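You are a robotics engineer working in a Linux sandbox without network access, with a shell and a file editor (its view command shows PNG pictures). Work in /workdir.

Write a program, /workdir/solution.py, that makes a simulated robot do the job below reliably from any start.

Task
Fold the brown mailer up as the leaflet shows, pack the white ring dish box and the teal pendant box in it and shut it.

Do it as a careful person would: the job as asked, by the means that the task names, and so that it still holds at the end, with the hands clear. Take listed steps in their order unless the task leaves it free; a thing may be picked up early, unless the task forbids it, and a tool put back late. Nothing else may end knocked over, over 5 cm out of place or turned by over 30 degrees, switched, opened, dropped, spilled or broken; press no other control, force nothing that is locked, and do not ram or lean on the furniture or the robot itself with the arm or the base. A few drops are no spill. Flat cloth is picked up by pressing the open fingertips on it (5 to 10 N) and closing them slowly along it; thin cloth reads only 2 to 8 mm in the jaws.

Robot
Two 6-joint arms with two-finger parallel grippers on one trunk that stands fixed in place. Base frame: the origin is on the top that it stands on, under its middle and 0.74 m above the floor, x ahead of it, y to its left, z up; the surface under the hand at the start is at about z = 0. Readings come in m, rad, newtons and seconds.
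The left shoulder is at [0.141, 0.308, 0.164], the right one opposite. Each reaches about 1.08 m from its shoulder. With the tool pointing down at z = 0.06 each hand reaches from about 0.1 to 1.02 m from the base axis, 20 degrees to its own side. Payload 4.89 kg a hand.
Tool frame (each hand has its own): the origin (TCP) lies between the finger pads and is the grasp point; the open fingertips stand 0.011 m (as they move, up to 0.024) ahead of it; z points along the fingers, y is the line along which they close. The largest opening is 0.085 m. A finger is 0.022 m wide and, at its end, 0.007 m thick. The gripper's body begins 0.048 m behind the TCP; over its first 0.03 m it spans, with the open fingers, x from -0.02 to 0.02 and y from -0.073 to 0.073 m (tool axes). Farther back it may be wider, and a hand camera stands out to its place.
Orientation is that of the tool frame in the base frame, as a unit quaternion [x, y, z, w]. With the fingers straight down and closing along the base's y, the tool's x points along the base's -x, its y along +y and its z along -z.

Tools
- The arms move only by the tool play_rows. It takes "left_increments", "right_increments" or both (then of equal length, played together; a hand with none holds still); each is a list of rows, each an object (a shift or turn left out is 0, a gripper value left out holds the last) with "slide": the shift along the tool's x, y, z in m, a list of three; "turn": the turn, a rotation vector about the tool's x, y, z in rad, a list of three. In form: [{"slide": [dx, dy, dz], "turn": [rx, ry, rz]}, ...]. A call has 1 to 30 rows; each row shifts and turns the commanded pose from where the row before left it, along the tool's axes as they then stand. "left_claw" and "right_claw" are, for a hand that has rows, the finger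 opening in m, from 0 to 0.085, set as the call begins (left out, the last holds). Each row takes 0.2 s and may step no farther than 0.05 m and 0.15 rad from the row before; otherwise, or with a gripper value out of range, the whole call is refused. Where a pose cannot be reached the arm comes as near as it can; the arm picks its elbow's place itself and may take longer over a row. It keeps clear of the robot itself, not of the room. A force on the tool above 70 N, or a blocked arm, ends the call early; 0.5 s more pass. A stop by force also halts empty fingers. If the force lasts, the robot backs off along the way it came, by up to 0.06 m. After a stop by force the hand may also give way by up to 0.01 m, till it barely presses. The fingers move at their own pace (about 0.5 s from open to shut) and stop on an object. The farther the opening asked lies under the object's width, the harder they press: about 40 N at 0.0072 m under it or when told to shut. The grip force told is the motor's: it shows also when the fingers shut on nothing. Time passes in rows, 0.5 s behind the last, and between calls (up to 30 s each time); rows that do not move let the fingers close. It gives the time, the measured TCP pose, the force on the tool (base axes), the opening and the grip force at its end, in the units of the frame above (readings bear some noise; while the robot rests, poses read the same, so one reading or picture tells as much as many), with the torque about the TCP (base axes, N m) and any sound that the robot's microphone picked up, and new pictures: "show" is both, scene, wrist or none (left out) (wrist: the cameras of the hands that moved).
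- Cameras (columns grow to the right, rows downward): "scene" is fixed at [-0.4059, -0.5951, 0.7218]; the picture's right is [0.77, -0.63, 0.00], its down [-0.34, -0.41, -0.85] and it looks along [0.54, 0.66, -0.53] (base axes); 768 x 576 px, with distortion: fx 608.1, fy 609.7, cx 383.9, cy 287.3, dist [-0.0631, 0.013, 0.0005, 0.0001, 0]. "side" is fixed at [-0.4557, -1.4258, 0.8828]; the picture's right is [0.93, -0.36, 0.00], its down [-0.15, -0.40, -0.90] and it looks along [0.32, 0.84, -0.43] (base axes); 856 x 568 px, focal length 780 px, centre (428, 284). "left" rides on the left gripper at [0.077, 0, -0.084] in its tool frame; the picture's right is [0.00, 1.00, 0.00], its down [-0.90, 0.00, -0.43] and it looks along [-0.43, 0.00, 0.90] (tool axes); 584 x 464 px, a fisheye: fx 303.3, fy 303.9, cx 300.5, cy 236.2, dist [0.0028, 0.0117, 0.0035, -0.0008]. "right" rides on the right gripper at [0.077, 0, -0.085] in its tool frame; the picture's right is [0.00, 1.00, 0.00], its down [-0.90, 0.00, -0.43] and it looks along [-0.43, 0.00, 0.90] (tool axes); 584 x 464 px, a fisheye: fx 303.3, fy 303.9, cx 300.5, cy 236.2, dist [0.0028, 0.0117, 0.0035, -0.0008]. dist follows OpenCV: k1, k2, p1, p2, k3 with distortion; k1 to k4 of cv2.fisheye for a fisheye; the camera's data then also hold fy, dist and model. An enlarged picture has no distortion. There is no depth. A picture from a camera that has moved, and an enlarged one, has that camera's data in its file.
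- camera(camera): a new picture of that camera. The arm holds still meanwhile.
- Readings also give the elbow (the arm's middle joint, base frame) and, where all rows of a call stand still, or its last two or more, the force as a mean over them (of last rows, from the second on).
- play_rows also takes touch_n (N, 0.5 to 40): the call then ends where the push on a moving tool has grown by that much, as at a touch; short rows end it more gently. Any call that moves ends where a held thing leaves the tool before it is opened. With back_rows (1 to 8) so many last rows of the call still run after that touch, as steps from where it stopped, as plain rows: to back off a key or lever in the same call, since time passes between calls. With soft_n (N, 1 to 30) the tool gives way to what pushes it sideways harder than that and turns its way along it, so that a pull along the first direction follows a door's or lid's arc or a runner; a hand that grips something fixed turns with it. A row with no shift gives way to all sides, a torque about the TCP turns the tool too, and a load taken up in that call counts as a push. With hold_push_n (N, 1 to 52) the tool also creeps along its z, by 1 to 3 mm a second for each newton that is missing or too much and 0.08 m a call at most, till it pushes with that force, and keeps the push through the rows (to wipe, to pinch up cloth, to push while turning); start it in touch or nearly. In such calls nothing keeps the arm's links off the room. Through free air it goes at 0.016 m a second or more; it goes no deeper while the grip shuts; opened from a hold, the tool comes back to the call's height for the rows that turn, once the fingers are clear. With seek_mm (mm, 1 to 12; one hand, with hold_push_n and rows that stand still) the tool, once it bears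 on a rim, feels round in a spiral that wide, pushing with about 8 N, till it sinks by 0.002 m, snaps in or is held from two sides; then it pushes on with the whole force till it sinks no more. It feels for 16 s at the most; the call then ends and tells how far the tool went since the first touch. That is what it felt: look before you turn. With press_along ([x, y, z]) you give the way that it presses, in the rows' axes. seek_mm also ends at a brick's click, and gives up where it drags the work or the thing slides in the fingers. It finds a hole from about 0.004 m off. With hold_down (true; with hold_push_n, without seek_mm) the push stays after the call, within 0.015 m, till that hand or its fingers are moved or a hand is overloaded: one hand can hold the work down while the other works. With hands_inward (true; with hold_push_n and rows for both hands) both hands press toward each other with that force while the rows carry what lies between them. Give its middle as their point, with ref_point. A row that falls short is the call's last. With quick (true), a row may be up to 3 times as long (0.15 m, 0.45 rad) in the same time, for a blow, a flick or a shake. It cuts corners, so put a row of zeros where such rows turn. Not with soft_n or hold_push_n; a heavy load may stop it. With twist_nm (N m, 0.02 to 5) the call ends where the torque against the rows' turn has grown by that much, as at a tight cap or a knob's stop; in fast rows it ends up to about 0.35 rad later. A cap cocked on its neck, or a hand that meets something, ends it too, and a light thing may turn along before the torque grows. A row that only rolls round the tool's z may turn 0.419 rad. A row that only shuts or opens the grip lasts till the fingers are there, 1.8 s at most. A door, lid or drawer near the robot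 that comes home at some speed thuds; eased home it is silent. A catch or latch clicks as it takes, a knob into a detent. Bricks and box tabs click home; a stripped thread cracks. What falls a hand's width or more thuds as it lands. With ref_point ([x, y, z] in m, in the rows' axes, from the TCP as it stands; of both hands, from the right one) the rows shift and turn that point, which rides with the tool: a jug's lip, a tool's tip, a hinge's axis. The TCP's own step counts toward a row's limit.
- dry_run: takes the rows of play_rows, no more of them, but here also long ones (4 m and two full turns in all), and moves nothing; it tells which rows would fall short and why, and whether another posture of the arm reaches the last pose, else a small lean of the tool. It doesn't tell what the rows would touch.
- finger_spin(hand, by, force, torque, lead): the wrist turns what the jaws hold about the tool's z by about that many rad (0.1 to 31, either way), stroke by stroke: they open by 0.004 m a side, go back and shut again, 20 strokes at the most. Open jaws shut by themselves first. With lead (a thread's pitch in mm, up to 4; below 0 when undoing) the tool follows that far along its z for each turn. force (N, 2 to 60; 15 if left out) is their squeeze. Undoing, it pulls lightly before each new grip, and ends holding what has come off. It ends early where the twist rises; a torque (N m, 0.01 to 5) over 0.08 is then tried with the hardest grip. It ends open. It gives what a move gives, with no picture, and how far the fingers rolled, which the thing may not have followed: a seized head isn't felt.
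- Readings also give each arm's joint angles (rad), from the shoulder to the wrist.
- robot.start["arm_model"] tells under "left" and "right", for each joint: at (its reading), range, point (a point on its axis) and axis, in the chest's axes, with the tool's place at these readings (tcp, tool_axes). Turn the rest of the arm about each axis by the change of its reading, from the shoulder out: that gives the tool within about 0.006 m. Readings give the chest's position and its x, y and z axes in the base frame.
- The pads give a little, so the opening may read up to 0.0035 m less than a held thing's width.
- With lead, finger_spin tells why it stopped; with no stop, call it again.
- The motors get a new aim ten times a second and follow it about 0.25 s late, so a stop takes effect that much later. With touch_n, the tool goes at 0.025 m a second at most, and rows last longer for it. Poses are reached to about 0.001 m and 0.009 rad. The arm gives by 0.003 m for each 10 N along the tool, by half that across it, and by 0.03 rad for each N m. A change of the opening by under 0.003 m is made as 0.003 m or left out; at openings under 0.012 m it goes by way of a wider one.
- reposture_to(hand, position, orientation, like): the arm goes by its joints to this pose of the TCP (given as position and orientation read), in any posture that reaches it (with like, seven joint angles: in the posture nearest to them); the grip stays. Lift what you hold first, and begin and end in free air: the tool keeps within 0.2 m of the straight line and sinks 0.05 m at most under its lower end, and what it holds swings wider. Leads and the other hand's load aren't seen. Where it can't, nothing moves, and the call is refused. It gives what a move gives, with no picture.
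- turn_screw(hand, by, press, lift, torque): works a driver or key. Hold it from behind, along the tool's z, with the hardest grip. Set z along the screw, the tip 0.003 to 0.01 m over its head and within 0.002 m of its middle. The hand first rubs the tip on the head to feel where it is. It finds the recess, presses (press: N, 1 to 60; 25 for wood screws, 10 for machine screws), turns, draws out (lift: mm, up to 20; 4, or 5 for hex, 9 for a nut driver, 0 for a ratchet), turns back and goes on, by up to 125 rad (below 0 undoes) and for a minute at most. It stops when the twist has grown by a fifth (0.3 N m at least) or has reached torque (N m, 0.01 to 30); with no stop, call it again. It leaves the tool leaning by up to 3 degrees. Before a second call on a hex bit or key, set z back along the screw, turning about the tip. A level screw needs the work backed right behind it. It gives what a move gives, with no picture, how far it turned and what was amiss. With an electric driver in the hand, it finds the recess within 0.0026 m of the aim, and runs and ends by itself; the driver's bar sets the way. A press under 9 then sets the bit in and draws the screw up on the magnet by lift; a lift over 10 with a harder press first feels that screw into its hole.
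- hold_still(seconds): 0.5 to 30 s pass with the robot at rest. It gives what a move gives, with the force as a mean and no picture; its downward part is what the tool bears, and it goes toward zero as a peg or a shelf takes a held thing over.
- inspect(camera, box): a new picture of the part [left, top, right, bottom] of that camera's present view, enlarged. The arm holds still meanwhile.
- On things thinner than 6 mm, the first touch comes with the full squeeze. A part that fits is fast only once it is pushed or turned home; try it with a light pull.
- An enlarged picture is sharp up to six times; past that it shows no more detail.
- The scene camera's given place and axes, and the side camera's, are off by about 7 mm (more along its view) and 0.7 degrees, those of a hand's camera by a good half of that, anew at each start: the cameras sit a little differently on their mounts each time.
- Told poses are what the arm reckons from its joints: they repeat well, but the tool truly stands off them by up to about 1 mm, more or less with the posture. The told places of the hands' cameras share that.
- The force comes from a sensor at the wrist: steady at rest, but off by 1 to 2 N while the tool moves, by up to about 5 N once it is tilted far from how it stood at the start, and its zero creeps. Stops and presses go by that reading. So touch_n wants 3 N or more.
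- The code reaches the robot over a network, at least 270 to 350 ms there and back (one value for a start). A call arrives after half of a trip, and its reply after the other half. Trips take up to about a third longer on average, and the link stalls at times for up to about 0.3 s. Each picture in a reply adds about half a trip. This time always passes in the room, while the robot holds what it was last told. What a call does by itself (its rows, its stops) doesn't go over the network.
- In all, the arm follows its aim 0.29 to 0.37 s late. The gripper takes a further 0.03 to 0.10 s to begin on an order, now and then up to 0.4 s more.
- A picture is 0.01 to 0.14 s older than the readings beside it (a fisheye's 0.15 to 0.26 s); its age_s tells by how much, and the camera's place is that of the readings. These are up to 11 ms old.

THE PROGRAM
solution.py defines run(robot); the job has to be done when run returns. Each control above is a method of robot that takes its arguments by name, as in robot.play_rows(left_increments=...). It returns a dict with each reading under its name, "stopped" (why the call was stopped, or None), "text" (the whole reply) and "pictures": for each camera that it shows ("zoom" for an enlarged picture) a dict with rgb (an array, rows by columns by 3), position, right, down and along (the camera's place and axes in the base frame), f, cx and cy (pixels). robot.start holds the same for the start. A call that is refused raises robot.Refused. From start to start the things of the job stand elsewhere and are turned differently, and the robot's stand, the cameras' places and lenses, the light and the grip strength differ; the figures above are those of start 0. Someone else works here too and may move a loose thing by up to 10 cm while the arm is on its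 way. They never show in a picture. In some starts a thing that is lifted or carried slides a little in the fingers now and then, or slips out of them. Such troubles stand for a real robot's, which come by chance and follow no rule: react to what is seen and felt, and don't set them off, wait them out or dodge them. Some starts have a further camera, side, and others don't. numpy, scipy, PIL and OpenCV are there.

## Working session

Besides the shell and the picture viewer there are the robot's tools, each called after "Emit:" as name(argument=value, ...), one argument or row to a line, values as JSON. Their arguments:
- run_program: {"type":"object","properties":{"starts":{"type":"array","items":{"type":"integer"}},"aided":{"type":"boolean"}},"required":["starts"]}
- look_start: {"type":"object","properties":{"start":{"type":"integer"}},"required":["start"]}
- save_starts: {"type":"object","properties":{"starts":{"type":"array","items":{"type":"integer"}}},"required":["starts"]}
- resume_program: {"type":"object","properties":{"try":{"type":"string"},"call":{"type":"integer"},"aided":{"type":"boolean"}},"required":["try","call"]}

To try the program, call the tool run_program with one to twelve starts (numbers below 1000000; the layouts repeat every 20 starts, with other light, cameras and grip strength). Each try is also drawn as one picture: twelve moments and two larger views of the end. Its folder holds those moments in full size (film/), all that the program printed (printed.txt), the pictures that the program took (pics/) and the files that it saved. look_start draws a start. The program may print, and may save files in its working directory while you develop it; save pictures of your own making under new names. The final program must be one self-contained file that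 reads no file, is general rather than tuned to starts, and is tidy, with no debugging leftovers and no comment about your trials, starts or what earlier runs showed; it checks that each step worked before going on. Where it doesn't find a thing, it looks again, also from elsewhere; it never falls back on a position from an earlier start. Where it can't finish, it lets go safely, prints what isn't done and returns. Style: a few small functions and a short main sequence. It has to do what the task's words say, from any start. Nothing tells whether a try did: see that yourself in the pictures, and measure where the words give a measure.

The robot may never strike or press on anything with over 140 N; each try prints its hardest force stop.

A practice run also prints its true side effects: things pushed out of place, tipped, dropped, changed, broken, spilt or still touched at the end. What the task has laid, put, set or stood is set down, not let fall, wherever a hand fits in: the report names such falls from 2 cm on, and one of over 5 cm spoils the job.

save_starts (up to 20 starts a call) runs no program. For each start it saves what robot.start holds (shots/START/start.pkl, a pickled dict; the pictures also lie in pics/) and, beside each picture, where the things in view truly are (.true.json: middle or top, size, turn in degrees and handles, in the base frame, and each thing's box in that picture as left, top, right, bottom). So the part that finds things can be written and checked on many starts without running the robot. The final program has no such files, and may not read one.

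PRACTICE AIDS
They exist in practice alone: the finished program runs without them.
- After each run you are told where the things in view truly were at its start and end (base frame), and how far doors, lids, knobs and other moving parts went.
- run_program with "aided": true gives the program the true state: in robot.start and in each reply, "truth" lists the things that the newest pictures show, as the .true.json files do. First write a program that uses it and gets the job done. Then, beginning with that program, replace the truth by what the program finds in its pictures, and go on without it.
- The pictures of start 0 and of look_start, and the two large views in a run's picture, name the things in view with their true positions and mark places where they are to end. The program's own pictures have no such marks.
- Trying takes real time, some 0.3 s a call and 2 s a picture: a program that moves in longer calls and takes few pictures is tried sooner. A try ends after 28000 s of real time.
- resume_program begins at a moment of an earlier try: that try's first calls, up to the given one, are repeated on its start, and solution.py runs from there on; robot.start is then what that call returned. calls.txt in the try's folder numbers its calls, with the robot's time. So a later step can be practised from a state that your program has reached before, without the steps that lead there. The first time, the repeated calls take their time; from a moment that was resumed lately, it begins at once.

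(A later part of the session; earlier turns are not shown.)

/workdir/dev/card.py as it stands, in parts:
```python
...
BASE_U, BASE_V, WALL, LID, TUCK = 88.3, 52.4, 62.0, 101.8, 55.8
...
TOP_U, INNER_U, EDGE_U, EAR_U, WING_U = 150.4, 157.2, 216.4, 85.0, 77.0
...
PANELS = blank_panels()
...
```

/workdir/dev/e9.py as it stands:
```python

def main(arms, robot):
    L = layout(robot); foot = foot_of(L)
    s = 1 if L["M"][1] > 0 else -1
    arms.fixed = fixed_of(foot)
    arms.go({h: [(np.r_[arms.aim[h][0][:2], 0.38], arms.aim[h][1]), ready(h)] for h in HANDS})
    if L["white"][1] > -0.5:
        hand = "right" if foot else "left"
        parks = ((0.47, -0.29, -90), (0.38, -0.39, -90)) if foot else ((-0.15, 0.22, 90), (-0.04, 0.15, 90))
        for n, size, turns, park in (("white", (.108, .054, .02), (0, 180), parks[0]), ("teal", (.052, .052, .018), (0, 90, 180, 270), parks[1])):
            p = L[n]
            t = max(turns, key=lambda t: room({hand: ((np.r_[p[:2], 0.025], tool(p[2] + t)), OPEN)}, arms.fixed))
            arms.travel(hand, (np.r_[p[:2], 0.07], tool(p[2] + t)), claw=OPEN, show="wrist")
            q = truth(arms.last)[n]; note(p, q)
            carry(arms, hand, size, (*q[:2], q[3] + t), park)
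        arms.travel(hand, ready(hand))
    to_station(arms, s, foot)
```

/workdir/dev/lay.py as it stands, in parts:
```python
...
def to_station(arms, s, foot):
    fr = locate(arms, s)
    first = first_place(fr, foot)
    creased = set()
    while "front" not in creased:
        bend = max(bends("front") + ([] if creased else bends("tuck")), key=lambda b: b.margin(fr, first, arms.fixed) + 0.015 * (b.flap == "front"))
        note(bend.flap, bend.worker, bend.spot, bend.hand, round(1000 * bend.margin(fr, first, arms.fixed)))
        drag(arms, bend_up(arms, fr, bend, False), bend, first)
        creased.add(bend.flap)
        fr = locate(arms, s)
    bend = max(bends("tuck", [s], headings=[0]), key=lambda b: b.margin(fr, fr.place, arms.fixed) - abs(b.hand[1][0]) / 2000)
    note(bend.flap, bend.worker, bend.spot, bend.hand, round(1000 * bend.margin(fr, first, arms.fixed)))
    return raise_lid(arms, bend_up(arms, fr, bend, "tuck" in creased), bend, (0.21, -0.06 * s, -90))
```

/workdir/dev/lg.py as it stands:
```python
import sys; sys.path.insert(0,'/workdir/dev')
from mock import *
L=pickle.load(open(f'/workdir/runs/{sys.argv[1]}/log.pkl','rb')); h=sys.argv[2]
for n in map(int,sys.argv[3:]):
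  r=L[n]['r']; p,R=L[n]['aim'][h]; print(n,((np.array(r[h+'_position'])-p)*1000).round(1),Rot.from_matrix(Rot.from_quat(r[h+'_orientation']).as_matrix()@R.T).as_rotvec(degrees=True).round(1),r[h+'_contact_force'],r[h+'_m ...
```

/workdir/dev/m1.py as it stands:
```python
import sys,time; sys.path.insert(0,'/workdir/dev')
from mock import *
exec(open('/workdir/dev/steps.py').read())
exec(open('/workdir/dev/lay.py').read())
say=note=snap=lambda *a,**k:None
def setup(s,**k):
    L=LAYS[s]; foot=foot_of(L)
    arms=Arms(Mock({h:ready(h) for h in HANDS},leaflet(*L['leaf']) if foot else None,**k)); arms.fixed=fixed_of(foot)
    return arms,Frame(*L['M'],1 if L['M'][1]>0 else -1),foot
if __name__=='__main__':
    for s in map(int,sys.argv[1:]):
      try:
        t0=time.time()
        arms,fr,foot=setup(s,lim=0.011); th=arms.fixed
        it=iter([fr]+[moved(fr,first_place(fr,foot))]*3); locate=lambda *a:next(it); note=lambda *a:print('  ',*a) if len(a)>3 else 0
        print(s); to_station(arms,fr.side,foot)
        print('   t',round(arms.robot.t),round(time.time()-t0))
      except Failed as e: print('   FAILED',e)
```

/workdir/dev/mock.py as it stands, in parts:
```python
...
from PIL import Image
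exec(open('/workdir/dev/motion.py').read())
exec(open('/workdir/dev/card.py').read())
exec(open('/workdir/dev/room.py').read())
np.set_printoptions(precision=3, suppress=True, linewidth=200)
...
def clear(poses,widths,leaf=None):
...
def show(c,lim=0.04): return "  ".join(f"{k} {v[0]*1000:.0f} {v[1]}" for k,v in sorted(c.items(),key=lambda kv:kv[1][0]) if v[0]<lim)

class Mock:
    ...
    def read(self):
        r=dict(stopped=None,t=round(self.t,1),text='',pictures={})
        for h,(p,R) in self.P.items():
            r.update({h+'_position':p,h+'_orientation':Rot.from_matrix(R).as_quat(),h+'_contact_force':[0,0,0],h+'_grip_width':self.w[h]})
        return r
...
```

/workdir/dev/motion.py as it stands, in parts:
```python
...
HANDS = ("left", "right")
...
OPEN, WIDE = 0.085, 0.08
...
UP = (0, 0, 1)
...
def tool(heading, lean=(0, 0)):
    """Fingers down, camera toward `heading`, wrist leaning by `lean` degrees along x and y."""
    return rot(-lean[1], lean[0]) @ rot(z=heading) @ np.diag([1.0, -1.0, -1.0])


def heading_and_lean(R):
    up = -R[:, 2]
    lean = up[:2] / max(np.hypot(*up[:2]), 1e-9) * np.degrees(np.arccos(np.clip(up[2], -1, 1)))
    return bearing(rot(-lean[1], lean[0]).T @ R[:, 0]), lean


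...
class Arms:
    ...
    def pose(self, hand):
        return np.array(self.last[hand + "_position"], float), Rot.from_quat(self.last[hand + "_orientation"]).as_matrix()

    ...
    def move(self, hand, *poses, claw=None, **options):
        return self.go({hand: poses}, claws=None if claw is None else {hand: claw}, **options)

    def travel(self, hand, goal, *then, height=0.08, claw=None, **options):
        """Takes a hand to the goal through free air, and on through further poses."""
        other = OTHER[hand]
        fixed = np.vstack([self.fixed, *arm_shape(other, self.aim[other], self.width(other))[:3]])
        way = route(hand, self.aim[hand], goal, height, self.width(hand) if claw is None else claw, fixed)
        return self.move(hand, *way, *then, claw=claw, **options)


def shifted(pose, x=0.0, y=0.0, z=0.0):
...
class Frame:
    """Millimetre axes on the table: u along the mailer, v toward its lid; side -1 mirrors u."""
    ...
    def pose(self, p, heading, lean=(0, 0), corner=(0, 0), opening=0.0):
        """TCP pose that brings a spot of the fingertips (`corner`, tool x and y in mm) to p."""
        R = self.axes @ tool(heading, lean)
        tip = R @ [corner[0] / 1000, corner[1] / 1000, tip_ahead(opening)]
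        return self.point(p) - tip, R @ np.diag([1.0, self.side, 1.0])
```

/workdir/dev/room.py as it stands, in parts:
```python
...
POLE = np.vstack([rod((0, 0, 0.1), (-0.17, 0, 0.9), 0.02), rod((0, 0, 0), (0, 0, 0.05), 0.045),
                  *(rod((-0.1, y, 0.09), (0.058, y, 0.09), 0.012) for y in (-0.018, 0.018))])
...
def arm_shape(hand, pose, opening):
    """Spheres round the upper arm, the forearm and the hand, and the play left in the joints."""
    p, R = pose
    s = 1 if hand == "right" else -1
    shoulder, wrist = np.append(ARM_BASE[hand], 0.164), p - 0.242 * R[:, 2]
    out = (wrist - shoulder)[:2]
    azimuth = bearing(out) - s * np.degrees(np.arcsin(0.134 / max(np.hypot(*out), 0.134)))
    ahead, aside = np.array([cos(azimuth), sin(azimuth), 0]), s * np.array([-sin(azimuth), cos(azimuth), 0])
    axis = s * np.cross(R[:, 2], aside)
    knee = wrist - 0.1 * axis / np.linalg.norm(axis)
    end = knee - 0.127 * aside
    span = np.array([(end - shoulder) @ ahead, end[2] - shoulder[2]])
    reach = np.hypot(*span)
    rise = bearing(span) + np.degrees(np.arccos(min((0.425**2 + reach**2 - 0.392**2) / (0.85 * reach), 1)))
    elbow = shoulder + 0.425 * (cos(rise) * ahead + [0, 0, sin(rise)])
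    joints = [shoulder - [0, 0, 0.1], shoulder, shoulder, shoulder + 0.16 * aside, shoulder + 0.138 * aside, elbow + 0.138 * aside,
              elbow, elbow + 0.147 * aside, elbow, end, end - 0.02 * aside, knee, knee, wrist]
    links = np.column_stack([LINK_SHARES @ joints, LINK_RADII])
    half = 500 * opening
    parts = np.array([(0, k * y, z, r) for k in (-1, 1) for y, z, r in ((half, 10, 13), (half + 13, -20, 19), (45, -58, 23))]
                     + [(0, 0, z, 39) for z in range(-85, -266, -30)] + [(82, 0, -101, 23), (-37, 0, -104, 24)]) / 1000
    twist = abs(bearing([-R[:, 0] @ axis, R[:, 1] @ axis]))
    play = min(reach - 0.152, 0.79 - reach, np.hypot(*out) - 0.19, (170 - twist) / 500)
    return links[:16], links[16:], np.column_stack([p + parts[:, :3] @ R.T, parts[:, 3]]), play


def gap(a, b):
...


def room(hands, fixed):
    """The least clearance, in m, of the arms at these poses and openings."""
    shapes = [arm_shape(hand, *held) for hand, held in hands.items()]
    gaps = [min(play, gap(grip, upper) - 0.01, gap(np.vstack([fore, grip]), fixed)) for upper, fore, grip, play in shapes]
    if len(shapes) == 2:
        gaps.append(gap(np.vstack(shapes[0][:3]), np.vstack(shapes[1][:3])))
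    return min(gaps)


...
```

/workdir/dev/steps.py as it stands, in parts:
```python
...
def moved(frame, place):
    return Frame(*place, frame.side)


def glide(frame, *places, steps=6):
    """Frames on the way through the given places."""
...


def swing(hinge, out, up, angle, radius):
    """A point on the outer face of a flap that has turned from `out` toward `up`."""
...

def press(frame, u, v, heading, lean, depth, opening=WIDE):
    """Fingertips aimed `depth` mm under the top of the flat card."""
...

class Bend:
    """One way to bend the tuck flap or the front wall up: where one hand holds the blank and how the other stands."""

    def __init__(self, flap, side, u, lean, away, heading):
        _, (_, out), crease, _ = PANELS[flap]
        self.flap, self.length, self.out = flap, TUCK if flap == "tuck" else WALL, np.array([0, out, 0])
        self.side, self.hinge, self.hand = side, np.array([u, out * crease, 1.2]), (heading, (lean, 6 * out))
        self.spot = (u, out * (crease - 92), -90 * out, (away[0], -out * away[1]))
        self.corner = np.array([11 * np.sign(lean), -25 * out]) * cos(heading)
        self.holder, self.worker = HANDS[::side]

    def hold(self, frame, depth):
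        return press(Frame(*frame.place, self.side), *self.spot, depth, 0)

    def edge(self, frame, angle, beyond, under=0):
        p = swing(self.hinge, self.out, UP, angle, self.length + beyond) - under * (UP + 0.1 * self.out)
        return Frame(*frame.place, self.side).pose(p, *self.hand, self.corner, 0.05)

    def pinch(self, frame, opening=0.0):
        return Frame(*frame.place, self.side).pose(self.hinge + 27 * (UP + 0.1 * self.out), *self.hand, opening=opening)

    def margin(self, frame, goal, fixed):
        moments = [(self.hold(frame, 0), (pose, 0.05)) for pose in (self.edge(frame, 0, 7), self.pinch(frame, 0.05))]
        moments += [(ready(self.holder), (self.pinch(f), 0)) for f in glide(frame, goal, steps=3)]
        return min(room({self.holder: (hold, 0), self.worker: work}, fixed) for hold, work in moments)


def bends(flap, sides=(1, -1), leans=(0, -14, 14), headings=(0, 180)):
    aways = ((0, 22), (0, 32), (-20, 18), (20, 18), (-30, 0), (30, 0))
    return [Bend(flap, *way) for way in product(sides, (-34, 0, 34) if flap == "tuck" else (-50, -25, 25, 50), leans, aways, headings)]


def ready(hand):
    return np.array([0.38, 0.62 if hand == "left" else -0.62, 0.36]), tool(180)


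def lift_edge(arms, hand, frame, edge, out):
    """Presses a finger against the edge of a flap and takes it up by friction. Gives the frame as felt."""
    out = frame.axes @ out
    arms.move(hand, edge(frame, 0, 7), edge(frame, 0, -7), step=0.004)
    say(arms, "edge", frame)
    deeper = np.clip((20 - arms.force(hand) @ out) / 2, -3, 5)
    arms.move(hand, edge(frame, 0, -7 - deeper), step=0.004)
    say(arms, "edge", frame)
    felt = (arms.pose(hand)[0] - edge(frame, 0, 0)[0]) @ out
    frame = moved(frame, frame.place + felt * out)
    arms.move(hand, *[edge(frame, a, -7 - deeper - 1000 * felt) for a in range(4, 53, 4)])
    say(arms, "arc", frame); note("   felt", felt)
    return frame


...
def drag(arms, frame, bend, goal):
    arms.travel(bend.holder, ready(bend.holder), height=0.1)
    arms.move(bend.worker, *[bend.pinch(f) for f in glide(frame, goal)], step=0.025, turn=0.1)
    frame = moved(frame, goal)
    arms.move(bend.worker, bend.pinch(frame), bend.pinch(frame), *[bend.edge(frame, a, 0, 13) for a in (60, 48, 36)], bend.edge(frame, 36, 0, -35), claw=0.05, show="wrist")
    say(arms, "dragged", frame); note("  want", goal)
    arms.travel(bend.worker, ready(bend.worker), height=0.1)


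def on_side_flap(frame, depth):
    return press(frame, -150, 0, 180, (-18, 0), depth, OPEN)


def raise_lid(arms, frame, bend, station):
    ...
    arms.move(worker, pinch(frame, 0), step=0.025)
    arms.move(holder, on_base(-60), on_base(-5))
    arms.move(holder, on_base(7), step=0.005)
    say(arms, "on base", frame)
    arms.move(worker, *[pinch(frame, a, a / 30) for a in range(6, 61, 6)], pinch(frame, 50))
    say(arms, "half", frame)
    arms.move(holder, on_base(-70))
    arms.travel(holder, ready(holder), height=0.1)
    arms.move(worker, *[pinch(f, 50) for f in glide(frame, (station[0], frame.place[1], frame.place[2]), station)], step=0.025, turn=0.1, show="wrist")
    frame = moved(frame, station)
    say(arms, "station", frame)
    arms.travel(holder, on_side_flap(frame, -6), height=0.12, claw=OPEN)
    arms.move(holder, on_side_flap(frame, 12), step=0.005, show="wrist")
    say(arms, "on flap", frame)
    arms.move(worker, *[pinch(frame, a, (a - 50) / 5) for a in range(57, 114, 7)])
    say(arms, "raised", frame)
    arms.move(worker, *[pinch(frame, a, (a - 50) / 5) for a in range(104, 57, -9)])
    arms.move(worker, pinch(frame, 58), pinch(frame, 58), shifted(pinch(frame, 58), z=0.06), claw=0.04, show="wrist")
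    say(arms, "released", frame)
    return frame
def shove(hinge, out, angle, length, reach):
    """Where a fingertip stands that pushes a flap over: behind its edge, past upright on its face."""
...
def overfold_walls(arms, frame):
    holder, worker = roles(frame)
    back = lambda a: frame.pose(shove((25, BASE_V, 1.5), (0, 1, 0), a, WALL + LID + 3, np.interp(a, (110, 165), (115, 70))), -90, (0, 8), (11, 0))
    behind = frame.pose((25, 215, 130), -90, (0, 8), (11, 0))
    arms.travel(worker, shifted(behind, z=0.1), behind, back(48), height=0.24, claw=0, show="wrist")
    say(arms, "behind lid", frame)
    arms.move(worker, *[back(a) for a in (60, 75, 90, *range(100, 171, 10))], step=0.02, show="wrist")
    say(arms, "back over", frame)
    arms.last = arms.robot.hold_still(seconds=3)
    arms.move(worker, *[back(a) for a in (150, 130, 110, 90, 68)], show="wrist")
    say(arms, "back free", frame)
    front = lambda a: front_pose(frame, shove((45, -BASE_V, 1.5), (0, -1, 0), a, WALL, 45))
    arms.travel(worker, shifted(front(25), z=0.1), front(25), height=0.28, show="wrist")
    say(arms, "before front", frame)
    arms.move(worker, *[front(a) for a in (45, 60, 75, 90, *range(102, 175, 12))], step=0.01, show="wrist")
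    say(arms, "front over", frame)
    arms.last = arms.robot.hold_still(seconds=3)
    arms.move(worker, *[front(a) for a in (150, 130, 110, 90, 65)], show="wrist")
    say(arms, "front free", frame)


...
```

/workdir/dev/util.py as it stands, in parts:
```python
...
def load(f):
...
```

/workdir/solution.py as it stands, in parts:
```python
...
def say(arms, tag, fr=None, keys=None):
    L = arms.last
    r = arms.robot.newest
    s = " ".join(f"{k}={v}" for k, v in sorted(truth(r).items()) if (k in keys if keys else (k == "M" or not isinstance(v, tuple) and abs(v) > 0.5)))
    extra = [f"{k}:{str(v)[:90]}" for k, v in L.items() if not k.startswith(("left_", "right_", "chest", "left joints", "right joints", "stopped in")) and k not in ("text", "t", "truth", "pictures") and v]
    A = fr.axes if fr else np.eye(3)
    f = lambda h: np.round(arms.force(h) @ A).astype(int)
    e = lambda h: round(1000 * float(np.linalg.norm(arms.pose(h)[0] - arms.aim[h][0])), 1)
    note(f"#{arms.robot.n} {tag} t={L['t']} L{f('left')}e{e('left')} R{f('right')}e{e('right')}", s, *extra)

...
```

Emit:
run_program(
  starts=[19,0,8],
  aided=true,
)

```text
start 19: the program ran to its end; ended at 202 s after 63 calls; force stops 0; side effects: parcel left inner is still touched; picture: runs/024_start19/film.png
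truly, at the start (base frame, m): brown mailer middle [0.109, 0.189, 0.002], turned -107.0 degrees; white ring dish box middle [0.34, -0.127, 0.01], turned -95.0 degrees; brown mailer inside top [0.113, 0.188, 0.003], turned -107.0 degrees; teal pendant box middle [0.284, -0.259, 0.009], turned 1.0 degrees; mailer leaflet middle [0.52, 0.223, 0.133], turned -77.0 degrees; brown mailer tuck flap middle [0.342, 0.118, 0.002], turned to -0.0 degrees (shut 90.0, open 0.0); brown mailer left lid wing middle [0.296, 0.236, 0.002], turned to 0.0 degrees (shut 90.0, open 0.0); brown mailer right lid wing middle [0.239, 0.046, 0.002], turned to 0.0 degrees (shut 90.0, open 0.0)
truly, at the end (base frame, m): brown mailer middle [0.198, -0.061, 0.002], turned -90.0 degrees; white ring dish box middle [0.47, -0.297, 0.01], turned -90.0 degrees; brown mailer inside top [0.202, -0.061, 0.003], turned -90.0 degrees; teal pendant box middle [0.38, -0.388, 0.009], turned 180.0 degrees; brown mailer left wall top middle [0.198, 0.093, 0.001], turned to -0.9 degrees (shut 90.0, open 0.0); brown mailer left outer wall middle [0.198, 0.058, 0.002], turned to -0.0 degrees (shut 90.0, open 0.0); brown mailer left inner wall middle [0.198, 0.127, 0.001], turned to 1.1 degrees (shut 90.0, open 0.0); brown mailer left back ear middle [0.271, 0.047, 0.023], turned to 1.1 degrees (shut 90.0, open 0.0); brown mailer left front ear middle [0.116, 0.047, 0.006], turned to 0.0 degrees (shut 90.0, open 0.0); brown mailer tuck flap middle [0.375, -0.061, 0.146], turned to 14.1 degrees (shut 90.0, open 0.0); brown mailer left lid wing middle [0.327, 0.039, 0.085], turned to 0.9 degrees (shut 90.0, open 0.0); brown mailer back wall middle [0.272, -0.061, 0.024], turned to 46.6 degrees (shut 90.0, open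 0.0); brown mailer lid middle [0.328, -0.061, 0.084], turned to 0.9 degrees (shut 90.0, open 0.0); brown mailer front wall middle [0.115, -0.061, 0.006], turned to 8.6 degrees (shut 90.0, open 0.0); brown mailer right lid wing middle [0.328, -0.16, 0.085], turned to 0.7 degrees (shut 90.0, open 0.0); brown mailer right back ear middle [0.271, -0.169, 0.023], turned to 0.9 degrees (shut 90.0, open 0.0)
truly, parts that move: brown mailer tuck flap turns from 90 (shut) to 0 (open) degrees: -0 at the start, -12.8 to 83.9 on the way, 14.1 at the end; brown mailer left lid wing turns from 90 (shut) to 0 (open) degrees: 0 at the start, 0 to 0.9 on the way, 0.9 at the end; brown mailer right lid wing turns from 90 (shut) to 0 (open) degrees: 0 at the start, 0 to 0.7 on the way, 0.7 at the end; brown mailer right back ear turns from 90 (shut) to 0 (open) degrees: 0 at the start, 0 to 1 on the way, 0.9 at the end; brown mailer lid turns from 90 (shut) to 0 (open) degrees: -0 at the start, -0 to 6.9 on the way, 0.9 at the end; brown mailer right inner wall turns from 90 (shut) to 0 (open) degrees: 0 at the start, 0 to 0 on the way, -0 at the end; brown mailer right wall top turns from 90 (shut) to 0 (open) degrees: 0 at the start, 0 to 0 on the way, 0 at the end; brown mailer back wall turns from 90 (shut) to 0 (open) degrees: -0 at the start, -0.1 to 104.8 on the way, 46.6 at the end

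start 0: the program ran to its end; ended at 103 s after 33 calls; force stops 0; side effects: none; picture: runs/024_start0/film.png
truly, at the start (base frame, m): brown mailer middle [0.001, 0.211, 0.002], turned -82.0 degrees; white ring dish box middle [0.228, -0.122, 0.01], turned 6.0 degrees; brown mailer inside top [0.005, 0.211, 0.003], turned -82.0 degrees; teal pendant box middle [0.301, -0.309, 0.009], turned -127.0 degrees; mailer leaflet middle [0.381, 0.18, 0.133], turned -90.0 degrees; brown mailer right lid wing middle [0.179, 0.135, 0.002], turned to 0.0 degrees (shut 90.0, open 0.0)
truly, at the end (base frame, m): brown mailer middle [-0.008, 0.146, 0.002], turned -89.0 degrees; white ring dish box middle [0.47, -0.29, 0.01], turned 90.0 degrees; brown mailer inside top [-0.004, 0.147, 0.003], turned -89.0 degrees; teal pendant box middle [0.38, -0.39, 0.009], turned -90.0 degrees; brown mailer tuck flap middle [0.236, 0.149, 0.002], turned to 0.0 degrees (shut 90.0, open 0.0); brown mailer lid middle [0.158, 0.148, 0.002], turned to 0.2 degrees (shut 90.0, open 0.0); mailer leaflet middle [0.381, 0.18, 0.133], turned -90.0 degrees; brown mailer left lid wing middle [0.157, 0.248, 0.002], turned to 0.0 degrees (shut 90.0, open 0.0); brown mailer right lid wing middle [0.159, 0.049, 0.002], turned to 0.2 degrees (shut 90.0, open 0.0); brown mailer back wall middle [0.076, 0.147, 0.002], turned to -0.0 degrees (shut 90.0, open 0.0); brown mailer left back ear middle [0.073, 0.255, 0.002], turned to 0.1 degrees (shut 90.0, open 0.0); brown mailer right back ear middle [0.076, 0.039, 0.002], turned to 0.2 degrees (shut 90.0, open 0.0); brown mailer left outer wall middle [-0.009, 0.266, 0.002], turned to 0.0 degrees (shut 90.0, open 0.0); brown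 mailer right outer wall middle [-0.006, 0.027, 0.002], turned to 0.0 degrees (shut 90.0, open 0.0); brown mailer left wall top middle [-0.01, 0.3, 0.002], turned to -0.0 degrees (shut 90.0, open 0.0); brown mailer left inner wall middle [-0.01, 0.334, 0.002], turned to -0.0 degrees (shut 90.0, open 0.0)
truly, parts that move: brown mailer right lid wing turns from 90 (shut) to 0 (open) degrees: 0 at the start, 0 to 0.2 on the way, 0.2 at the end; brown mailer right inner wall turns from 90 (shut) to 0 (open) degrees: 0 at the start, 0 to 0 on the way, -0 at the end; brown mailer right back ear turns from 90 (shut) to 0 (open) degrees: 0 at the start, 0 to 0.2 on the way, 0.2 at the end; brown mailer right wall top turns from 90 (shut) to 0 (open) degrees: 0 at the start, 0 to 0 on the way, -0 at the end; brown mailer right outer wall turns from 90 (shut) to 0 (open) degrees: -0 at the start, -0 to 0.6 on the way, 0 at the end; brown mailer lid turns from 90 (shut) to 0 (open) degrees: -0 at the start, -0 to 0.2 on the way, 0.2 at the end; brown mailer right front ear turns from 90 (shut) to 0 (open) degrees: -0 at the start, -0 to -0 on the way, -0 at the end; brown mailer tuck flap turns from 90 (shut) to 0 (open) degrees: -0 at the start, -0 to -0 on the way, 0 at the end
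FAILED left hand out of reach, approached as far as the arm can: row 12 (row 12: the arm would meet the other arm; short by 0.019 m and 0.035 rad)

start 8: the program ran to its end; ended at 157 s after 51 calls; force stops 0; side effects: parcel right roll is still touched; picture: runs/024_start8/film.png
truly, at the start (base frame, m): brown mailer middle [0.242, -0.167, 0.002], turned 91.0 degrees; white ring dish box middle [0.1, 0.116, 0.01], turned 164.0 degrees; brown mailer inside top [0.238, -0.167, 0.003], turned 91.0 degrees; teal pendant box middle [0.237, 0.143, 0.009], turned -63.0 degrees; brown mailer left front ear middle [0.325, -0.274, 0.002], turned to -0.0 degrees (shut 90.0, open 0.0); brown mailer left inner wall middle [0.244, -0.354, 0.002], turned to 0.0 degrees (shut 90.0, open 0.0)
truly, at the end (base frame, m): brown mailer middle [0.195, 0.057, 0.002], turned -90.0 degrees; white ring dish box middle [-0.15, 0.22, 0.01], turned -90.0 degrees; brown mailer inside top [0.199, 0.057, 0.003], turned -90.0 degrees; teal pendant box middle [-0.041, 0.151, 0.009], turned 0.0 degrees; brown mailer right wall top middle [0.195, -0.097, 0.001], turned to -0.5 degrees (shut 90.0, open 0.0); brown mailer right outer wall middle [0.195, -0.063, 0.002], turned to -0.1 degrees (shut 90.0, open 0.0); brown mailer right inner wall middle [0.195, -0.131, 0.002], turned to 1.7 degrees (shut 90.0, open 0.0); brown mailer right back ear middle [0.268, -0.051, 0.023], turned to 0.3 degrees (shut 90.0, open 0.0); brown mailer right front ear middle [0.12, -0.051, 0.021], turned to -0.0 degrees (shut 90.0, open 0.0); brown mailer tuck flap middle [0.372, 0.056, 0.146], turned to 13.5 degrees (shut 90.0, open 0.0); brown mailer right lid wing middle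 [0.326, -0.043, 0.083], turned to -5.1 degrees (shut 90.0, open 0.0); brown mailer back wall middle [0.269, 0.057, 0.024], turned to 46.5 degrees (shut 90.0, open 0.0); brown mailer lid middle [0.325, 0.056, 0.084], turned to 0.9 degrees (shut 90.0, open 0.0); brown mailer front wall middle [0.12, 0.057, 0.022], turned to 40.7 degrees (shut 90.0, open 0.0); brown mailer left lid wing middle [0.325, 0.156, 0.084], turned to 0.6 degrees (shut 90.0, open 0.0); brown mailer left back ear middle [0.268, 0.165, 0.023], turned to 0.3 degrees (shut 90.0, open 0.0)
truly, parts that move: brown mailer left front ear turns from 90 (shut) to 0 (open) degrees: -0 at the start, -0 to -0 on the way, -0 at the end; brown mailer left inner wall turns from 90 (shut) to 0 (open) degrees: 0 at the start, 0 to 0 on the way, -0 at the end; brown mailer right inner wall turns from 90 (shut) to 0 (open) degrees: 0 at the start, 0 to 5.3 on the way, 1.7 at the end; brown mailer right back ear turns from 90 (shut) to 0 (open) degrees: 0 at the start, 0 to 0.3 on the way, 0.3 at the end; brown mailer right lid wing turns from 90 (shut) to 0 (open) degrees: 0 at the start, -18.4 to 0.6 on the way, -5.1 at the end; brown mailer right wall top turns from 90 (shut) to 0 (open) degrees: 0 at the start, -0.5 to 8.1 on the way, -0.5 at the end; brown mailer right outer wall turns from 90 (shut) to 0 (open) degrees: -0 at the start, -13.9 to 1.2 on the way, -0.1 at the end; brown mailer right front ear turns from 90 (shut) to 0 (open) degrees: -0 at the start, -0 to -0 on the way, -0 at the end
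```

```bash
cd /workdir; sed -i 's/abs(v) > 0.5/abs(v) > 2.5/' dev/dbg.py; for s in 19 0 8; do echo == $s; tail -n +7 runs/024_start$s/notes.txt | sed -E 's/ [a-z]{3}=-?[012]\.[0-9]//g' | cut -c1-150; done
```

```text
== 19
tuck left (-34, 124.19999999999999, -90, (0, -32)) (0, (0, 6)) 41
#20 pressed t=62.0 L[ 0 -1  0]e0.6 R[ 7 -1 31]e13.6 M=(0.109, 0.189, 0.002, -107.0, 0)
#21 edge t=65.0 L[ 0 11  0]e4.6 R[ 7 -1 31]e13.6 L=0.7 M=(0.109, 0.189, 0.002, -107.0, 0)
#22 edge t=67.1 L[ 0 16  0]e6.4 R[ 5 -7 30]e13.9 L=0.8 M=(0.108, 0.191, 0.002, -107.0, 0) T=0.8
#23 arc t=70.7 L[0 9 6]e4.9 R[ 5 -7 30]e14.0 M=(0.108, 0.191, 0.002, -107.0, 0) T=50.5
   felt -0.005362960457420638
#25 astride t=75.5 L[0 4 2]e1.9 R[ 5 -7 30]e14.0 M=(0.108, 0.191, 0.002, -107.0, 0) T=60.1
#26 pinched t=77.1 L[1 6 1]e2.5 R[ 4 -7 30]e14.0 L=1.2 M=(0.108, 0.191, 0.002, -107.0, 0) T=83.9
0.0028
#29 dragged t=89.7 L[0 0 0]e0.8 R[0 0 0]e1.2 L=0.6 M=(0.087, 0.148, 0.002, -91.0, 0) T=46.7
  want [  0.1     0.145 -90.   ]
front left (25, 39.6, 90, (0, 32)) (0, (-14, -6)) 50
#34 pressed t=111.5 L[0 0 1]e0.6 R[ 8 -2 34]e14.0 L=0.6 M=(0.087, 0.148, 0.002, -91.0, 0)
#35 edge t=115.2 L[  1 -15   2]e3.3 R[ 5  3 33]e14.5 M=(0.089, 0.148, 0.002, -90.0, 0)
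#36 edge t=116.5 L[  1 -18   1]e3.9 R[ 4  7 32]e15.1 M=(0.09, 0.149, 0.002, -90.0, 0)
#37 arc t=120.1 L[1 0 0]e1.1 R[ 4  9 31]e15.6 F=6.9 M=(0.091, 0.149, 0.002, -90.0, 0)
   felt -0.0056968470052085616
#39 astride t=124.9 L[0 0 1]e1.0 R[ 3  8 31]e15.5 F=5.9 M=(0.091, 0.149, 0.002, -90.0, 0)
#40 pinched t=126.5 L[0 0 1]e0.6 R[ 3  8 32]e15.5 F=5.9 M=(0.091, 0.149, 0.002, -90.0, 0)
0.0
#44 dragged t=139.9 L[ 0 -1  1]e1.2 R[-1  0  0]e1.3 F=5.9 M=(0.089, 0.148, 0.002, -90.0, 0)
  want [  0.1     0.145 -90.   ]
tuck right (-34, 124.19999999999999, -90, (20, -18)) (0, (0, 6)) 33
#48 pressed t=158.7 L[-8 -4 42]e11.5 R[1 1 1]e3.3 M=(0.089, 0.148, 0.002, -90.0, 0) T=46.6
#49 astride t=161.3 L[-7 -4 42]e11.5 R[0 2 2]e3.6 F=5.9 M=(0.089, 0.148, 0.002, -90.0, 0) T=56.6
#50 pinched t=163.0 L[-7 -3 41]e11.3 R[ 1 -2  1]e3.4 F=5.9 L=1.2 M=(0.089, 0.148, 0.002, -90.0, 0) T=81.5
0.0028
#54 on base t=171.5 L[-5 -2 20]e5.6 R[0 1 2]e4.1 F=6.2 L=0.9 M=(0.151, 0.147, 0.002, -90.0, 0) T=82.4
#55 half t=174.7 L[-3 -1 20]e5.7 R[ 1 -2 -3]e2.8 B=46.1 F=6.2 L=6.9 M=(0.151, 0.146, 0.002, -90.0, 0) T=36.5
#58 station t=186.7 L[0 0 1]e0.5 R[-1  0  1]e2.9 B=26.5 L=3.2 M=(0.191, -0.06, 0.014, -90.0, 11) T=49.5
#60 on flap t=194.6 L[ 1 -3 29]e8.6 R[-2 -2 -2]e2.5 B=40.1 F=8.7 L=4.8 M=(0.197, -0.06, 0.015, -90.0, 0) T=45.0 liw=7.4 low=-12.4 lwt=5.0
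#61 raised t=197.6 L[ 0 -3 30]e8.6 R[ 0  1 -1]e3.8 B=104.8 F=8.7 L=6.3 M=(0.196, -0.061, 0.01, -91.0, 0) T=-12.8 liw=4.7 low=-7.8 lwt=3.2
#63 released t=201.6 L[-1 -2 29]e8.6 R[-1  1  0]e3.1 B=46.6 F=8.6 L=0.9 M=(0.198, -0.061, 0.002, -90.0, 0) T=14.1
== 0
front left (-25, 39.6, 90, (0, 32)) (0, (0, -6)) 43
#20 pressed t=57.8 L[1 0 0]e0.8 R[10 -6 38]e14.0 M=(0.001, 0.211, 0.002, -82.0, 0)
#21 edge t=60.8 L[  0 -13   0]e2.9 R[ 7  0 36]e14.2 M=(0.003, 0.212, 0.002, -82.0, 0)
#22 edge t=62.0 L[  0 -17   1]e4.0 R[ 5  4 35]e14.7 F=0.6 M=(0.005, 0.213, 0.002, -82.0, 0)
#23 arc t=65.7 L[ -2 -10   6]e2.5 R[ 5  5 34]e14.8 F=50.5 M=(0.005, 0.213, 0.002, -82.0, 0)
   felt -0.006634829544128798
#25 astride t=70.6 L[ 0 -4  2]e1.1 R[ 5  5 34]e14.7 F=62.3 M=(0.005, 0.213, 0.002, -82.0, 0)
#26 pinched t=72.2 L[ 3 -7  0]e1.2 R[ 4  5 34]e14.9 B=1.3 F=83.4 M=(0.005, 0.213, 0.003, -82.0, 1)
0.0031
#30 dragged t=85.8 L[0 1 0]e1.1 R[-1  0  0]e2.0 F=45.9 M=(-0.008, 0.146, 0.002, -89.0, 0)
  want [ -0.026   0.145 -90.   ]
tuck right (0, 124.19999999999999, -90, (0, -22)) (0, (0, 6)) 0
#33 failed t=102.6 L[ 1 -1 -1]e0.0 R[0 0 1]e0.0 M=(-0.008, 0.146, 0.002, -89.0, 0) left hand out of reach, approached as far as the arm can:row 12 (ro
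== 8
front right (50, 39.6, 90, (20, 18)) (180, (-14, -6)) 35
#19 pressed t=57.1 L[-7  3 33]e11.8 R[1 0 0]e1.3 M=(0.242, -0.167, 0.002, 91.0, 0)
#20 edge t=60.1 L[-7  4 33]e11.8 R[  1 -13   0]e4.6 F=1.3 M=(0.242, -0.167, 0.002, 91.0, 0)
#21 edge t=61.2 L[-5  7 33]e11.8 R[  1 -18   0]e6.3 F=2.5 M=(0.241, -0.167, 0.002, 91.0, 0)
#22 arc t=64.8 L[-5  8 33]e11.8 R[ 0 -9  5]e4.5 F=49.5 M=(0.24, -0.168, 0.002, 91.0, 0)
   felt -0.004850126322351549
#24 astride t=69.6 L[-4  8 33]e11.8 R[-1 -3  1]e1.9 F=62.0 M=(0.24, -0.168, 0.002, 90.0, 0)
#25 pinched t=71.2 L[-4  8 32]e11.8 R[-4 -3  0]e1.9 B=3.6 F=80.6 M=(0.24, -0.168, 0.005, 90.0, 3)
0.0032
#28 dragged t=85.1 L[-1  0  0]e1.8 R[-1  1  0]e0.5 F=45.6 M=(0.237, -0.073, 0.002, 3.0, 0)
  want [ 0.24 -0.09  0.  ]
tuck left (0, 124.19999999999999, -90, (0, -32)) (0, (-14, 6)) 50
#32 pressed t=102.6 L[0 0 0]e1.3 R[ 5 -4 36]e13.2 F=45.6 M=(0.237, -0.073, 0.002, 3.0, 0)
#33 edge t=105.5 L[ 1 16  3]e4.7 R[ 5 -5 36]e13.2 F=45.6 M=(0.237, -0.073, 0.002, 3.0, 0)
#34 edge t=106.7 L[ 0 20  1]e6.0 R[ 5 -6 36]e13.2 F=45.6 M=(0.237, -0.074, 0.002, 3.0, 0)
#35 arc t=110.3 L[ 3 14 10]e4.4 R[ 4 -7 36]e13.1 F=45.5 M=(0.237, -0.074, 0.002, 3.0, 0) T=49.3
   felt -0.0031722795066639864
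#37 astride t=115.1 L[1 3 1]e2.5 R[ 4 -7 36]e13.1 F=45.5 M=(0.237, -0.074, 0.002, 3.0, 0) T=58.7
#38 pinched t=116.7 L[2 4 0]e2.6 R[ 4 -8 36]e13.1 F=45.5 L=0.8 M=(0.237, -0.074, 0.002, 3.0, 0) T=83.6
0.0032
#42 on base t=125.6 L[-1  0  1]e1.0 R[ 4 -3 19]e5.5 F=44.8 L=0.9 M=(0.238, -0.016, 0.002, 4.0, 0) T=82.9
#43 half t=128.7 L[-2 -1 -2]e1.4 R[ 3  2 16]e5.6 B=45.8 F=44.8 L=7.7 M=(0.238, -0.015, 0.002, 4.0, 0) T=36.9
#46 station t=141.9 L[0 2 0]e1.5 R[0 0 0]e2.2 B=23.9 F=40.7 L=2.4 M=(0.187, 0.056, 0.014, -90.0, 13) T=50.9
#48 on flap t=149.8 L[-2 -1 -3]e2.9 R[ 0 -4 29]e8.5 B=39.7 F=40.7 L=4.4 M=(0.193, 0.055, 0.015, -90.0, 1) T=45.5 riw=5.3 row=-13.9 rwt=8.1
#49 raised t=152.7 L[-1  5 -2]e0.8 R[ 1 -3 28]e8.5 B=104.9 F=40.7 L=6.6 M=(0.194, 0.056, 0.01, -90.0, 1) T=-13.4 rlw=-18.4 row=-9.3 rwt=6.5
#51 released t=156.7 L[0 2 0]e1.4 R[ 0 -2 28]e8.5 B=46.5 F=40.7 L=0.9 M=(0.195, 0.057, 0.002, -90.0, 0) T=13.5 rlw=-5.1
```

```bash
cd /workdir && cat > dev/cl.py <<'EOF'
import sys; sys.path.insert(0,'/workdir/dev')
from mock import *
for n in map(int,sys.argv[2:]):
    r=pickle.load(open(f'/workdir/runs/{sys.argv[1]}/log.pkl','rb'))[n]['r']
    P={h:(np.array(r[h+'_position']),Rot.from_quat(r[h+'_orientation']).as_matrix()) for h in HANDS}
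    print({h:(p,np.round(np.r_[heading_and_lean(R)])) for h,(p,R) in P.items()}); print(show(clear(P,{h:r[h+'_grip_width'] for h in HANDS}),0.05), '| room',round(1000*room({h:(P[h],r[h+'_grip_width']) for h in HANDS},POLE)))
EOF
python3 dev/cl.py 024_start0 33;  python3 dev/cl.py 017_start8 25; python3 dev/cl.py 017_start0 16; python3 dev/lg.py 024_start19 right 45 46 47 48 49 58 63; python3 dev/lg.py 024_start19 left 34 35 36 37
```

```text
{'left': (array([0.272, 0.237, 0.325]), array([173., -21.,  -5.])), 'right': (array([0.247, 0.151, 0.045]), array([-89.,   6.,   0.]))}
arms 14 coupler/cyl  l reach 49  | room 17
{'left': (array([0.379, 0.621, 0.359]), array([180.,  -0.,  -0.])), 'right': (array([-0.014, -0.204,  0.044]), array([91., -7., -0.]))}
r q7 5   r elbow 6   r self 14 w2/upper  r reach 49  | room -1
{'left': (array([-0.1  ,  0.173,  0.04 ]), array([ 98., -20.,  -3.])), 'right': (array([ 0.562, -0.57 ,  0.508]), array([-165.,  -18.,   14.]))}
 | room 91
45 [0.7 0.4 1. ] [-0.1 -0.1 -0.1] [0.4, 0.4, 0.2] [-0.04, 0.07, 0.02] 0.0 21.7
46 [1.9 0.7 2.6] [-0.  -0.2 -0.1] [0.6, -0.5, 0.7] [0.07, 0.09, 0.02] 0.05 0.0
47 [2.1 0.5 2.4] [ 0.2 -0.1 -0.1] [0.8, -0.5, 0.9] [0.07, 0.11, 0.01] 0.05 0.0
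48 [2.  0.5 2.5] [ 0.2 -0.1 -0.1] [0.8, -0.8, 1.3] [0.12, 0.1, 0.01] 0.05 0.1
49 [2.3 0.7 2.7] [ 0.2 -0.2 -0.2] [1.8, -0.2, 1.6] [0.03, -0.01, 0.0] 0.0504 0.9
58 [1.7 0.9 2.2] [ 0.   0.1 -0.2] [0.0, 0.6, 0.9] [-0.01, 0.05, -0.01] 0.0028 21.3
63 [1.8 0.5 2.5] [ 0.2  0.  -0.3] [0.8, 0.7, 0.3] [-0.09, 0.12, 0.0] 0.04 0.1
34 [ 0.5  0.2 -0.3] [-0.2  0.   0. ] [0.0, -0.5, 1.3] [0.02, 0.05, 0.01] 0.0496 0.2
35 [-3.3  0.1 -0.1] [-0.2  0.9 -0.1] [-14.8, -0.5, 1.7] [0.04, 0.39, -0.05] 0.0528 7.9
36 [-3.9  0.5 -0.4] [-0.1  0.9 -0.2] [-18.4, -0.6, 1.3] [0.07, 0.4, -0.09] 0.0532 9.6
37 [ 0.8 -0.1 -0.8] [-0.1 -0.1  0. ] [-0.5, -0.5, 0.5] [0.04, -0.04, -0.02] 0.05 0.1
```

```bash
cd /workdir && python3 - <<'EOF'
import sys; sys.path.insert(0,'/workdir/dev')
from mock import *
for t in ('024_start19','024_start8'):
  L=pickle.load(open(f'/workdir/runs/{t}/log.pkl','rb'))
  st=pickle.load(open(f'/workdir/shots/{t.split("start")[1]}/start.pkl','rb'))
  for h in HANDS:
    print(t,h,st[h+'_orientation'],st[h+'_position'],L[5]['r'][h+'_orientation'])
    A=[];b=[];W=[];last=None
    for n,e in L.items():
        r=e['r']; p,R=e['aim'][h]
        if np.linalg.norm(r[h+'_contact_force'])<2.2 and (last is None or np.linalg.norm(p-last)>1e-3):
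            d=np.array(r[h+'_position'])-p; q=p-st[h+'_position']
            A.append(np.c_[np.eye(3),-np.array([[0,-q[2],q[1]],[q[2],0,-q[0]],[-q[1],q[0],0]])]); b.append(d)
            W.append(Rot.from_matrix(Rot.from_quat(r[h+'_orientation']).as_matrix()@R.T).as_rotvec())
        last=p
    x=np.linalg.lstsq(np.vstack(A),np.concatenate(b),rcond=None)[0]
    res=(np.concatenate(b)-np.vstack(A)@x).reshape(-1,3)
    print('  n',len(b),'fit',x*1000,'rms',res.std(0)*1000,'raw',np.sqrt((np.array(b)**2).mean(0))*1000,'rot',np.mean(W,0)*1000,np.std(W,0)*1000)
EOF
```

```text
024_start19 left [0.0, 1.0, 0.0, -0.001] [0.5739, 0.3747, 0.2736] [0.0, 1.0, 0.0, 0.0]
  n 19 fit [ 0.074  0.536  0.225 -0.504 -1.522  0.347] rms [0.302 0.285 0.327] raw [0.544 0.43  0.47 ] rot [-0.817 -0.744  0.144] [2.39  2.154 2.164]
024_start19 right [0.0, 1.0, 0.0, 0.0] [0.5545, -0.0877, 0.265] [-0.706, 0.708, 0.0, -0.001]
  n 22 fit [ 1.481 -0.054  0.938  1.12   3.545 -3.576] rms [0.472 0.435 0.494] raw [1.004 0.888 1.57 ] rot [ 0.611 -0.327 -2.432] [2.781 3.101 2.26 ]
024_start8 left [0.001, 1.0, 0.0, 0.0] [0.54, 0.1511, 0.3407] [0.706, 0.708, -0.003, 0.0]
  n 17 fit [-0.795  0.585 -0.535  0.391 -0.185  0.32 ] rms [0.393 0.342 0.436] raw [0.89  0.638 0.72 ] rot [-0.644 -0.342  1.763] [2.649 2.504 2.21 ]
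024_start8 right [-0.001, 1.0, -0.001, -0.001] [0.5302, -0.4694, 0.3265] [-0.001, 1.0, 0.0, -0.001]
  n 12 fit [ 0.826  0.368 -1.653  0.204  5.464 -2.057] rms [0.443 0.357 0.392] raw [0.646 0.964 0.606] rot [1.287 1.013 1.662] [2.53  2.962 2.268]
```

```bash
cd /workdir
python3 - <<'EOF'
m=open('dev/motion.py').read()
m=m.replace("        return self.move(hand, *way, *then, claw=claw, **options)\n","        self.move(hand, *way, *then, claw=claw, **options)\n        self.aim[hand] = self.pose(hand)[0], self.aim[hand][1]\n")
open('dev/motion.py','w').write(m)
r=open('dev/room.py').read()
r=r.replace("[(0, 0, z, 39) for z in range(-85, -266, -30)]","[(0, 0, z, 39 if z > -140 else 44) for z in range(-85, -266, -30)]").replace("gap(grip, upper) - 0.01,","gap(grip, upper) - 0.008,")
open('dev/room.py','w').write(r)
s=open('dev/steps.py').read()
a=s.index('class Bend'); b=s.index('def bends(')
s=s[:a]+'''class Bend:
    """One way to bend a flat flap up: its crease, how the working hand stands and where the other holds the blank."""

    def __init__(self, flap, side, along, lean, heading, spot=None):
        _, out, crease, _ = PANELS[flap]
        self.flap, self.side, self.spot, self.out = flap, side, spot, np.append(out, 0)
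        self.length = {"tuck": TUCK, "front": WALL, "top+": EDGE_U - TOP_U}[flap]
        across = np.abs(out)[::-1]
        self.hinge, self.hand = np.append(crease * np.array(out) + along * across, 1.2), (heading, 6 * np.array(out) + lean * across)
        self.corner = (np.append(25 * np.array(out) + 11 * np.sign(lean) * across, 0) @ tool(heading))[:2]
        self.holder, self.worker = HANDS[::side]

    def hold(self, frame, depth):
        return press(Frame(*frame.place, self.side), *self.spot, depth, 0)

    def edge(self, frame, angle, beyond, under=0):
        p = swing(self.hinge, self.out, UP, angle, self.length + beyond) - under * (UP + 0.1 * self.out)
        return Frame(*frame.place, self.side).pose(p, *self.hand, self.corner, 0.05)

    def pinch(self, frame, opening=0.0):
        return Frame(*frame.place, self.side).pose(self.hinge + 27 * (UP + 0.1 * self.out), *self.hand, opening=opening)

    def margin(self, frame, goal, fixed):
        moments = [(self.hold(frame, 0), (pose, 0.05)) for pose in (self.edge(frame, 0, 7), self.pinch(frame, 0.05))]
        moments += [(ready(self.holder), (self.pinch(f), 0)) for f in glide(frame, goal, steps=3)]
        return min(room({self.holder: (hold, 0), self.worker: work}, fixed) for hold, work in moments)


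'''+s[b:]
a=s.index('def bends('); b=s.index('def ready(')
s=s[:a]+'''def bends(flap, sides=(1, -1), headings=(0, 180)):
    _, (_, out), crease, _ = PANELS[flap]
    spots = (-34, 0, 34) if flap == "tuck" else (-50, -25, 25, 50)
    aways = ((0, 22), (0, 32), (-20, 18), (20, 18), (-30, 0), (30, 0))
    return [Bend(flap, side, u, lean, heading, (u, out * (crease - 92), -90 * out, (away[0], -out * away[1])))
            for side, u, lean, heading, away in product(sides, spots, (0, -14, 14), headings, aways)]


'''+s[b:]
s=s.replace("arms.move(hand, edge(frame, 0, 7), edge(frame, 0, -7), step=0.004)","arms.move(hand, edge(frame, 0, 7, 1.5), edge(frame, 0, -7, 1.5), step=0.005)")
s=s.replace("arms.move(hand, edge(frame, 0, -7 - deeper), step=0.004)","arms.move(hand, edge(frame, 0, -7 - deeper, 1), step=0.005)")
s=s.replace("""    arms.travel(bend.holder, ready(bend.holder), height=0.1)
""","""    arms.travel(bend.holder, ready(bend.holder), height=0.1)
    goal = goal + 0.016 * moved(frame, goal).axes @ bend.out
""")
s=s.replace("press(frame, -150, 0, 180, (-18, 0), depth, OPEN)","press(frame, -140, -8, 180, (-30, 0), depth, OPEN)").replace("on_side_flap(frame, -6), height","on_side_flap(frame, -20), height")
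s=s.replace("glide(frame, (station[0], frame.place[1]","glide(frame, (station[0] - 0.025, frame.place[1]")
s=s.replace("shove((25, BASE_V, 1.5)","shove((5, BASE_V, 1.5)").replace("frame.pose((25, 215, 130)","frame.pose((5, 215, 125)").replace("shove((45, -BASE_V, 1.5)","shove((25, -BASE_V, 1.5)")
s=s.replace("behind, back(48), height","behind, height").replace("for a in (60, 75, 90, *range(100, 171, 10))]","for a in (62, 75, 90, *range(100, 171, 10))]")
open('dev/steps.py','w').write(s)
l=open('dev/lay.py').read()
l=l.replace("(0.21, -0.06 * s, -90)","(0.222, -0.115 * s, -90)")
open('dev/lay.py','w').write(l)
m=open('dev/m1.py').read()
m=m.replace("to_station(arms,fr.side,foot)","fr=to_station(arms,fr.side,foot); overfold_walls(arms,moved(fr,fr.place-[0.013,0,0]))")
open('dev/m1.py','w').write(m)
EOF
echo "    overfold_walls(arms, locate(arms, s))" >> dev/e9.py
export OMP_NUM_THREADS=1; time (timeout 500 python3 dev/m1.py 0 1 5  > tmp/o1.txt 2>&1 & timeout 500 python3 dev/m1.py 8 12 15 > tmp/o2.txt 2>&1; wait); cat tmp/o1.txt tmp/o2.txt | cut -c1-200 | sed 's/19999999999999/2/'
```

```text
0
   front left (-25, 39.6, 90, (0, 32)) (0, array([ 0, -6])) 43
   tuck right (34, 124.2, -90, (0, -22)) (0, array([0, 6])) 14
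   t 147 17
1
   tuck right (34, 124.2, -90, (20, -18)) (0, array([-14,   6])) 31
   front left (50, 39.6, 90, (0, 32)) (0, array([-14,  -6])) 50
   tuck right (-34, 124.2, -90, (20, -18)) (0, array([0, 6])) 20
  t=152 overfold_walls:172>travel:112 | r leaf 1 pad@15/15
  t=157 overfold_walls:174 | r leaf 6 pad@1/21
   t 176 28
5
   front left (-25, 39.6, 90, (0, 22)) (0, array([-14,  -6])) -1
  t=38 to_station:40>drag:111 | l pole -5 cyl/pole@6/6
  t=40 to_station:40>drag:113 | l pole -5 cyl/pole@1/7
   tuck right (-34, 124.2, -90, (20, -18)) (0, array([0, 6])) 25
  t=72 to_station:45>bend_up:101 | arms 11 back/coupler@8/9
   t 140 21
8
   front right (50, 39.6, 90, (20, 18)) (180, array([-14,  -6])) 35
   tuck left (-34, 124.2, -90, (0, -32)) (0, array([0, 6])) 51
   t 138 21
12
   front left (-25, 39.6, 90, (-20, 18)) (0, array([ 0, -6])) 33
   tuck right (34, 124.2, -90, (0, -22)) (0, array([0, 6])) 19
  t=117 overfold_walls:172>travel:112 | r leaf 1 pad@15/15
  t=122 overfold_walls:174 | r leaf 10 pad@1/21
   t 141 28
15
   front right (-25, 39.6, 90, (0, 32)) (0, array([ 0, -6])) 35
   tuck left (-34, 124.2, -90, (20, -18)) (0, array([0, 6])) 19
   t 143 17
real	1m7.108s
user	1m59.611s
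sys	0m12.557s
```

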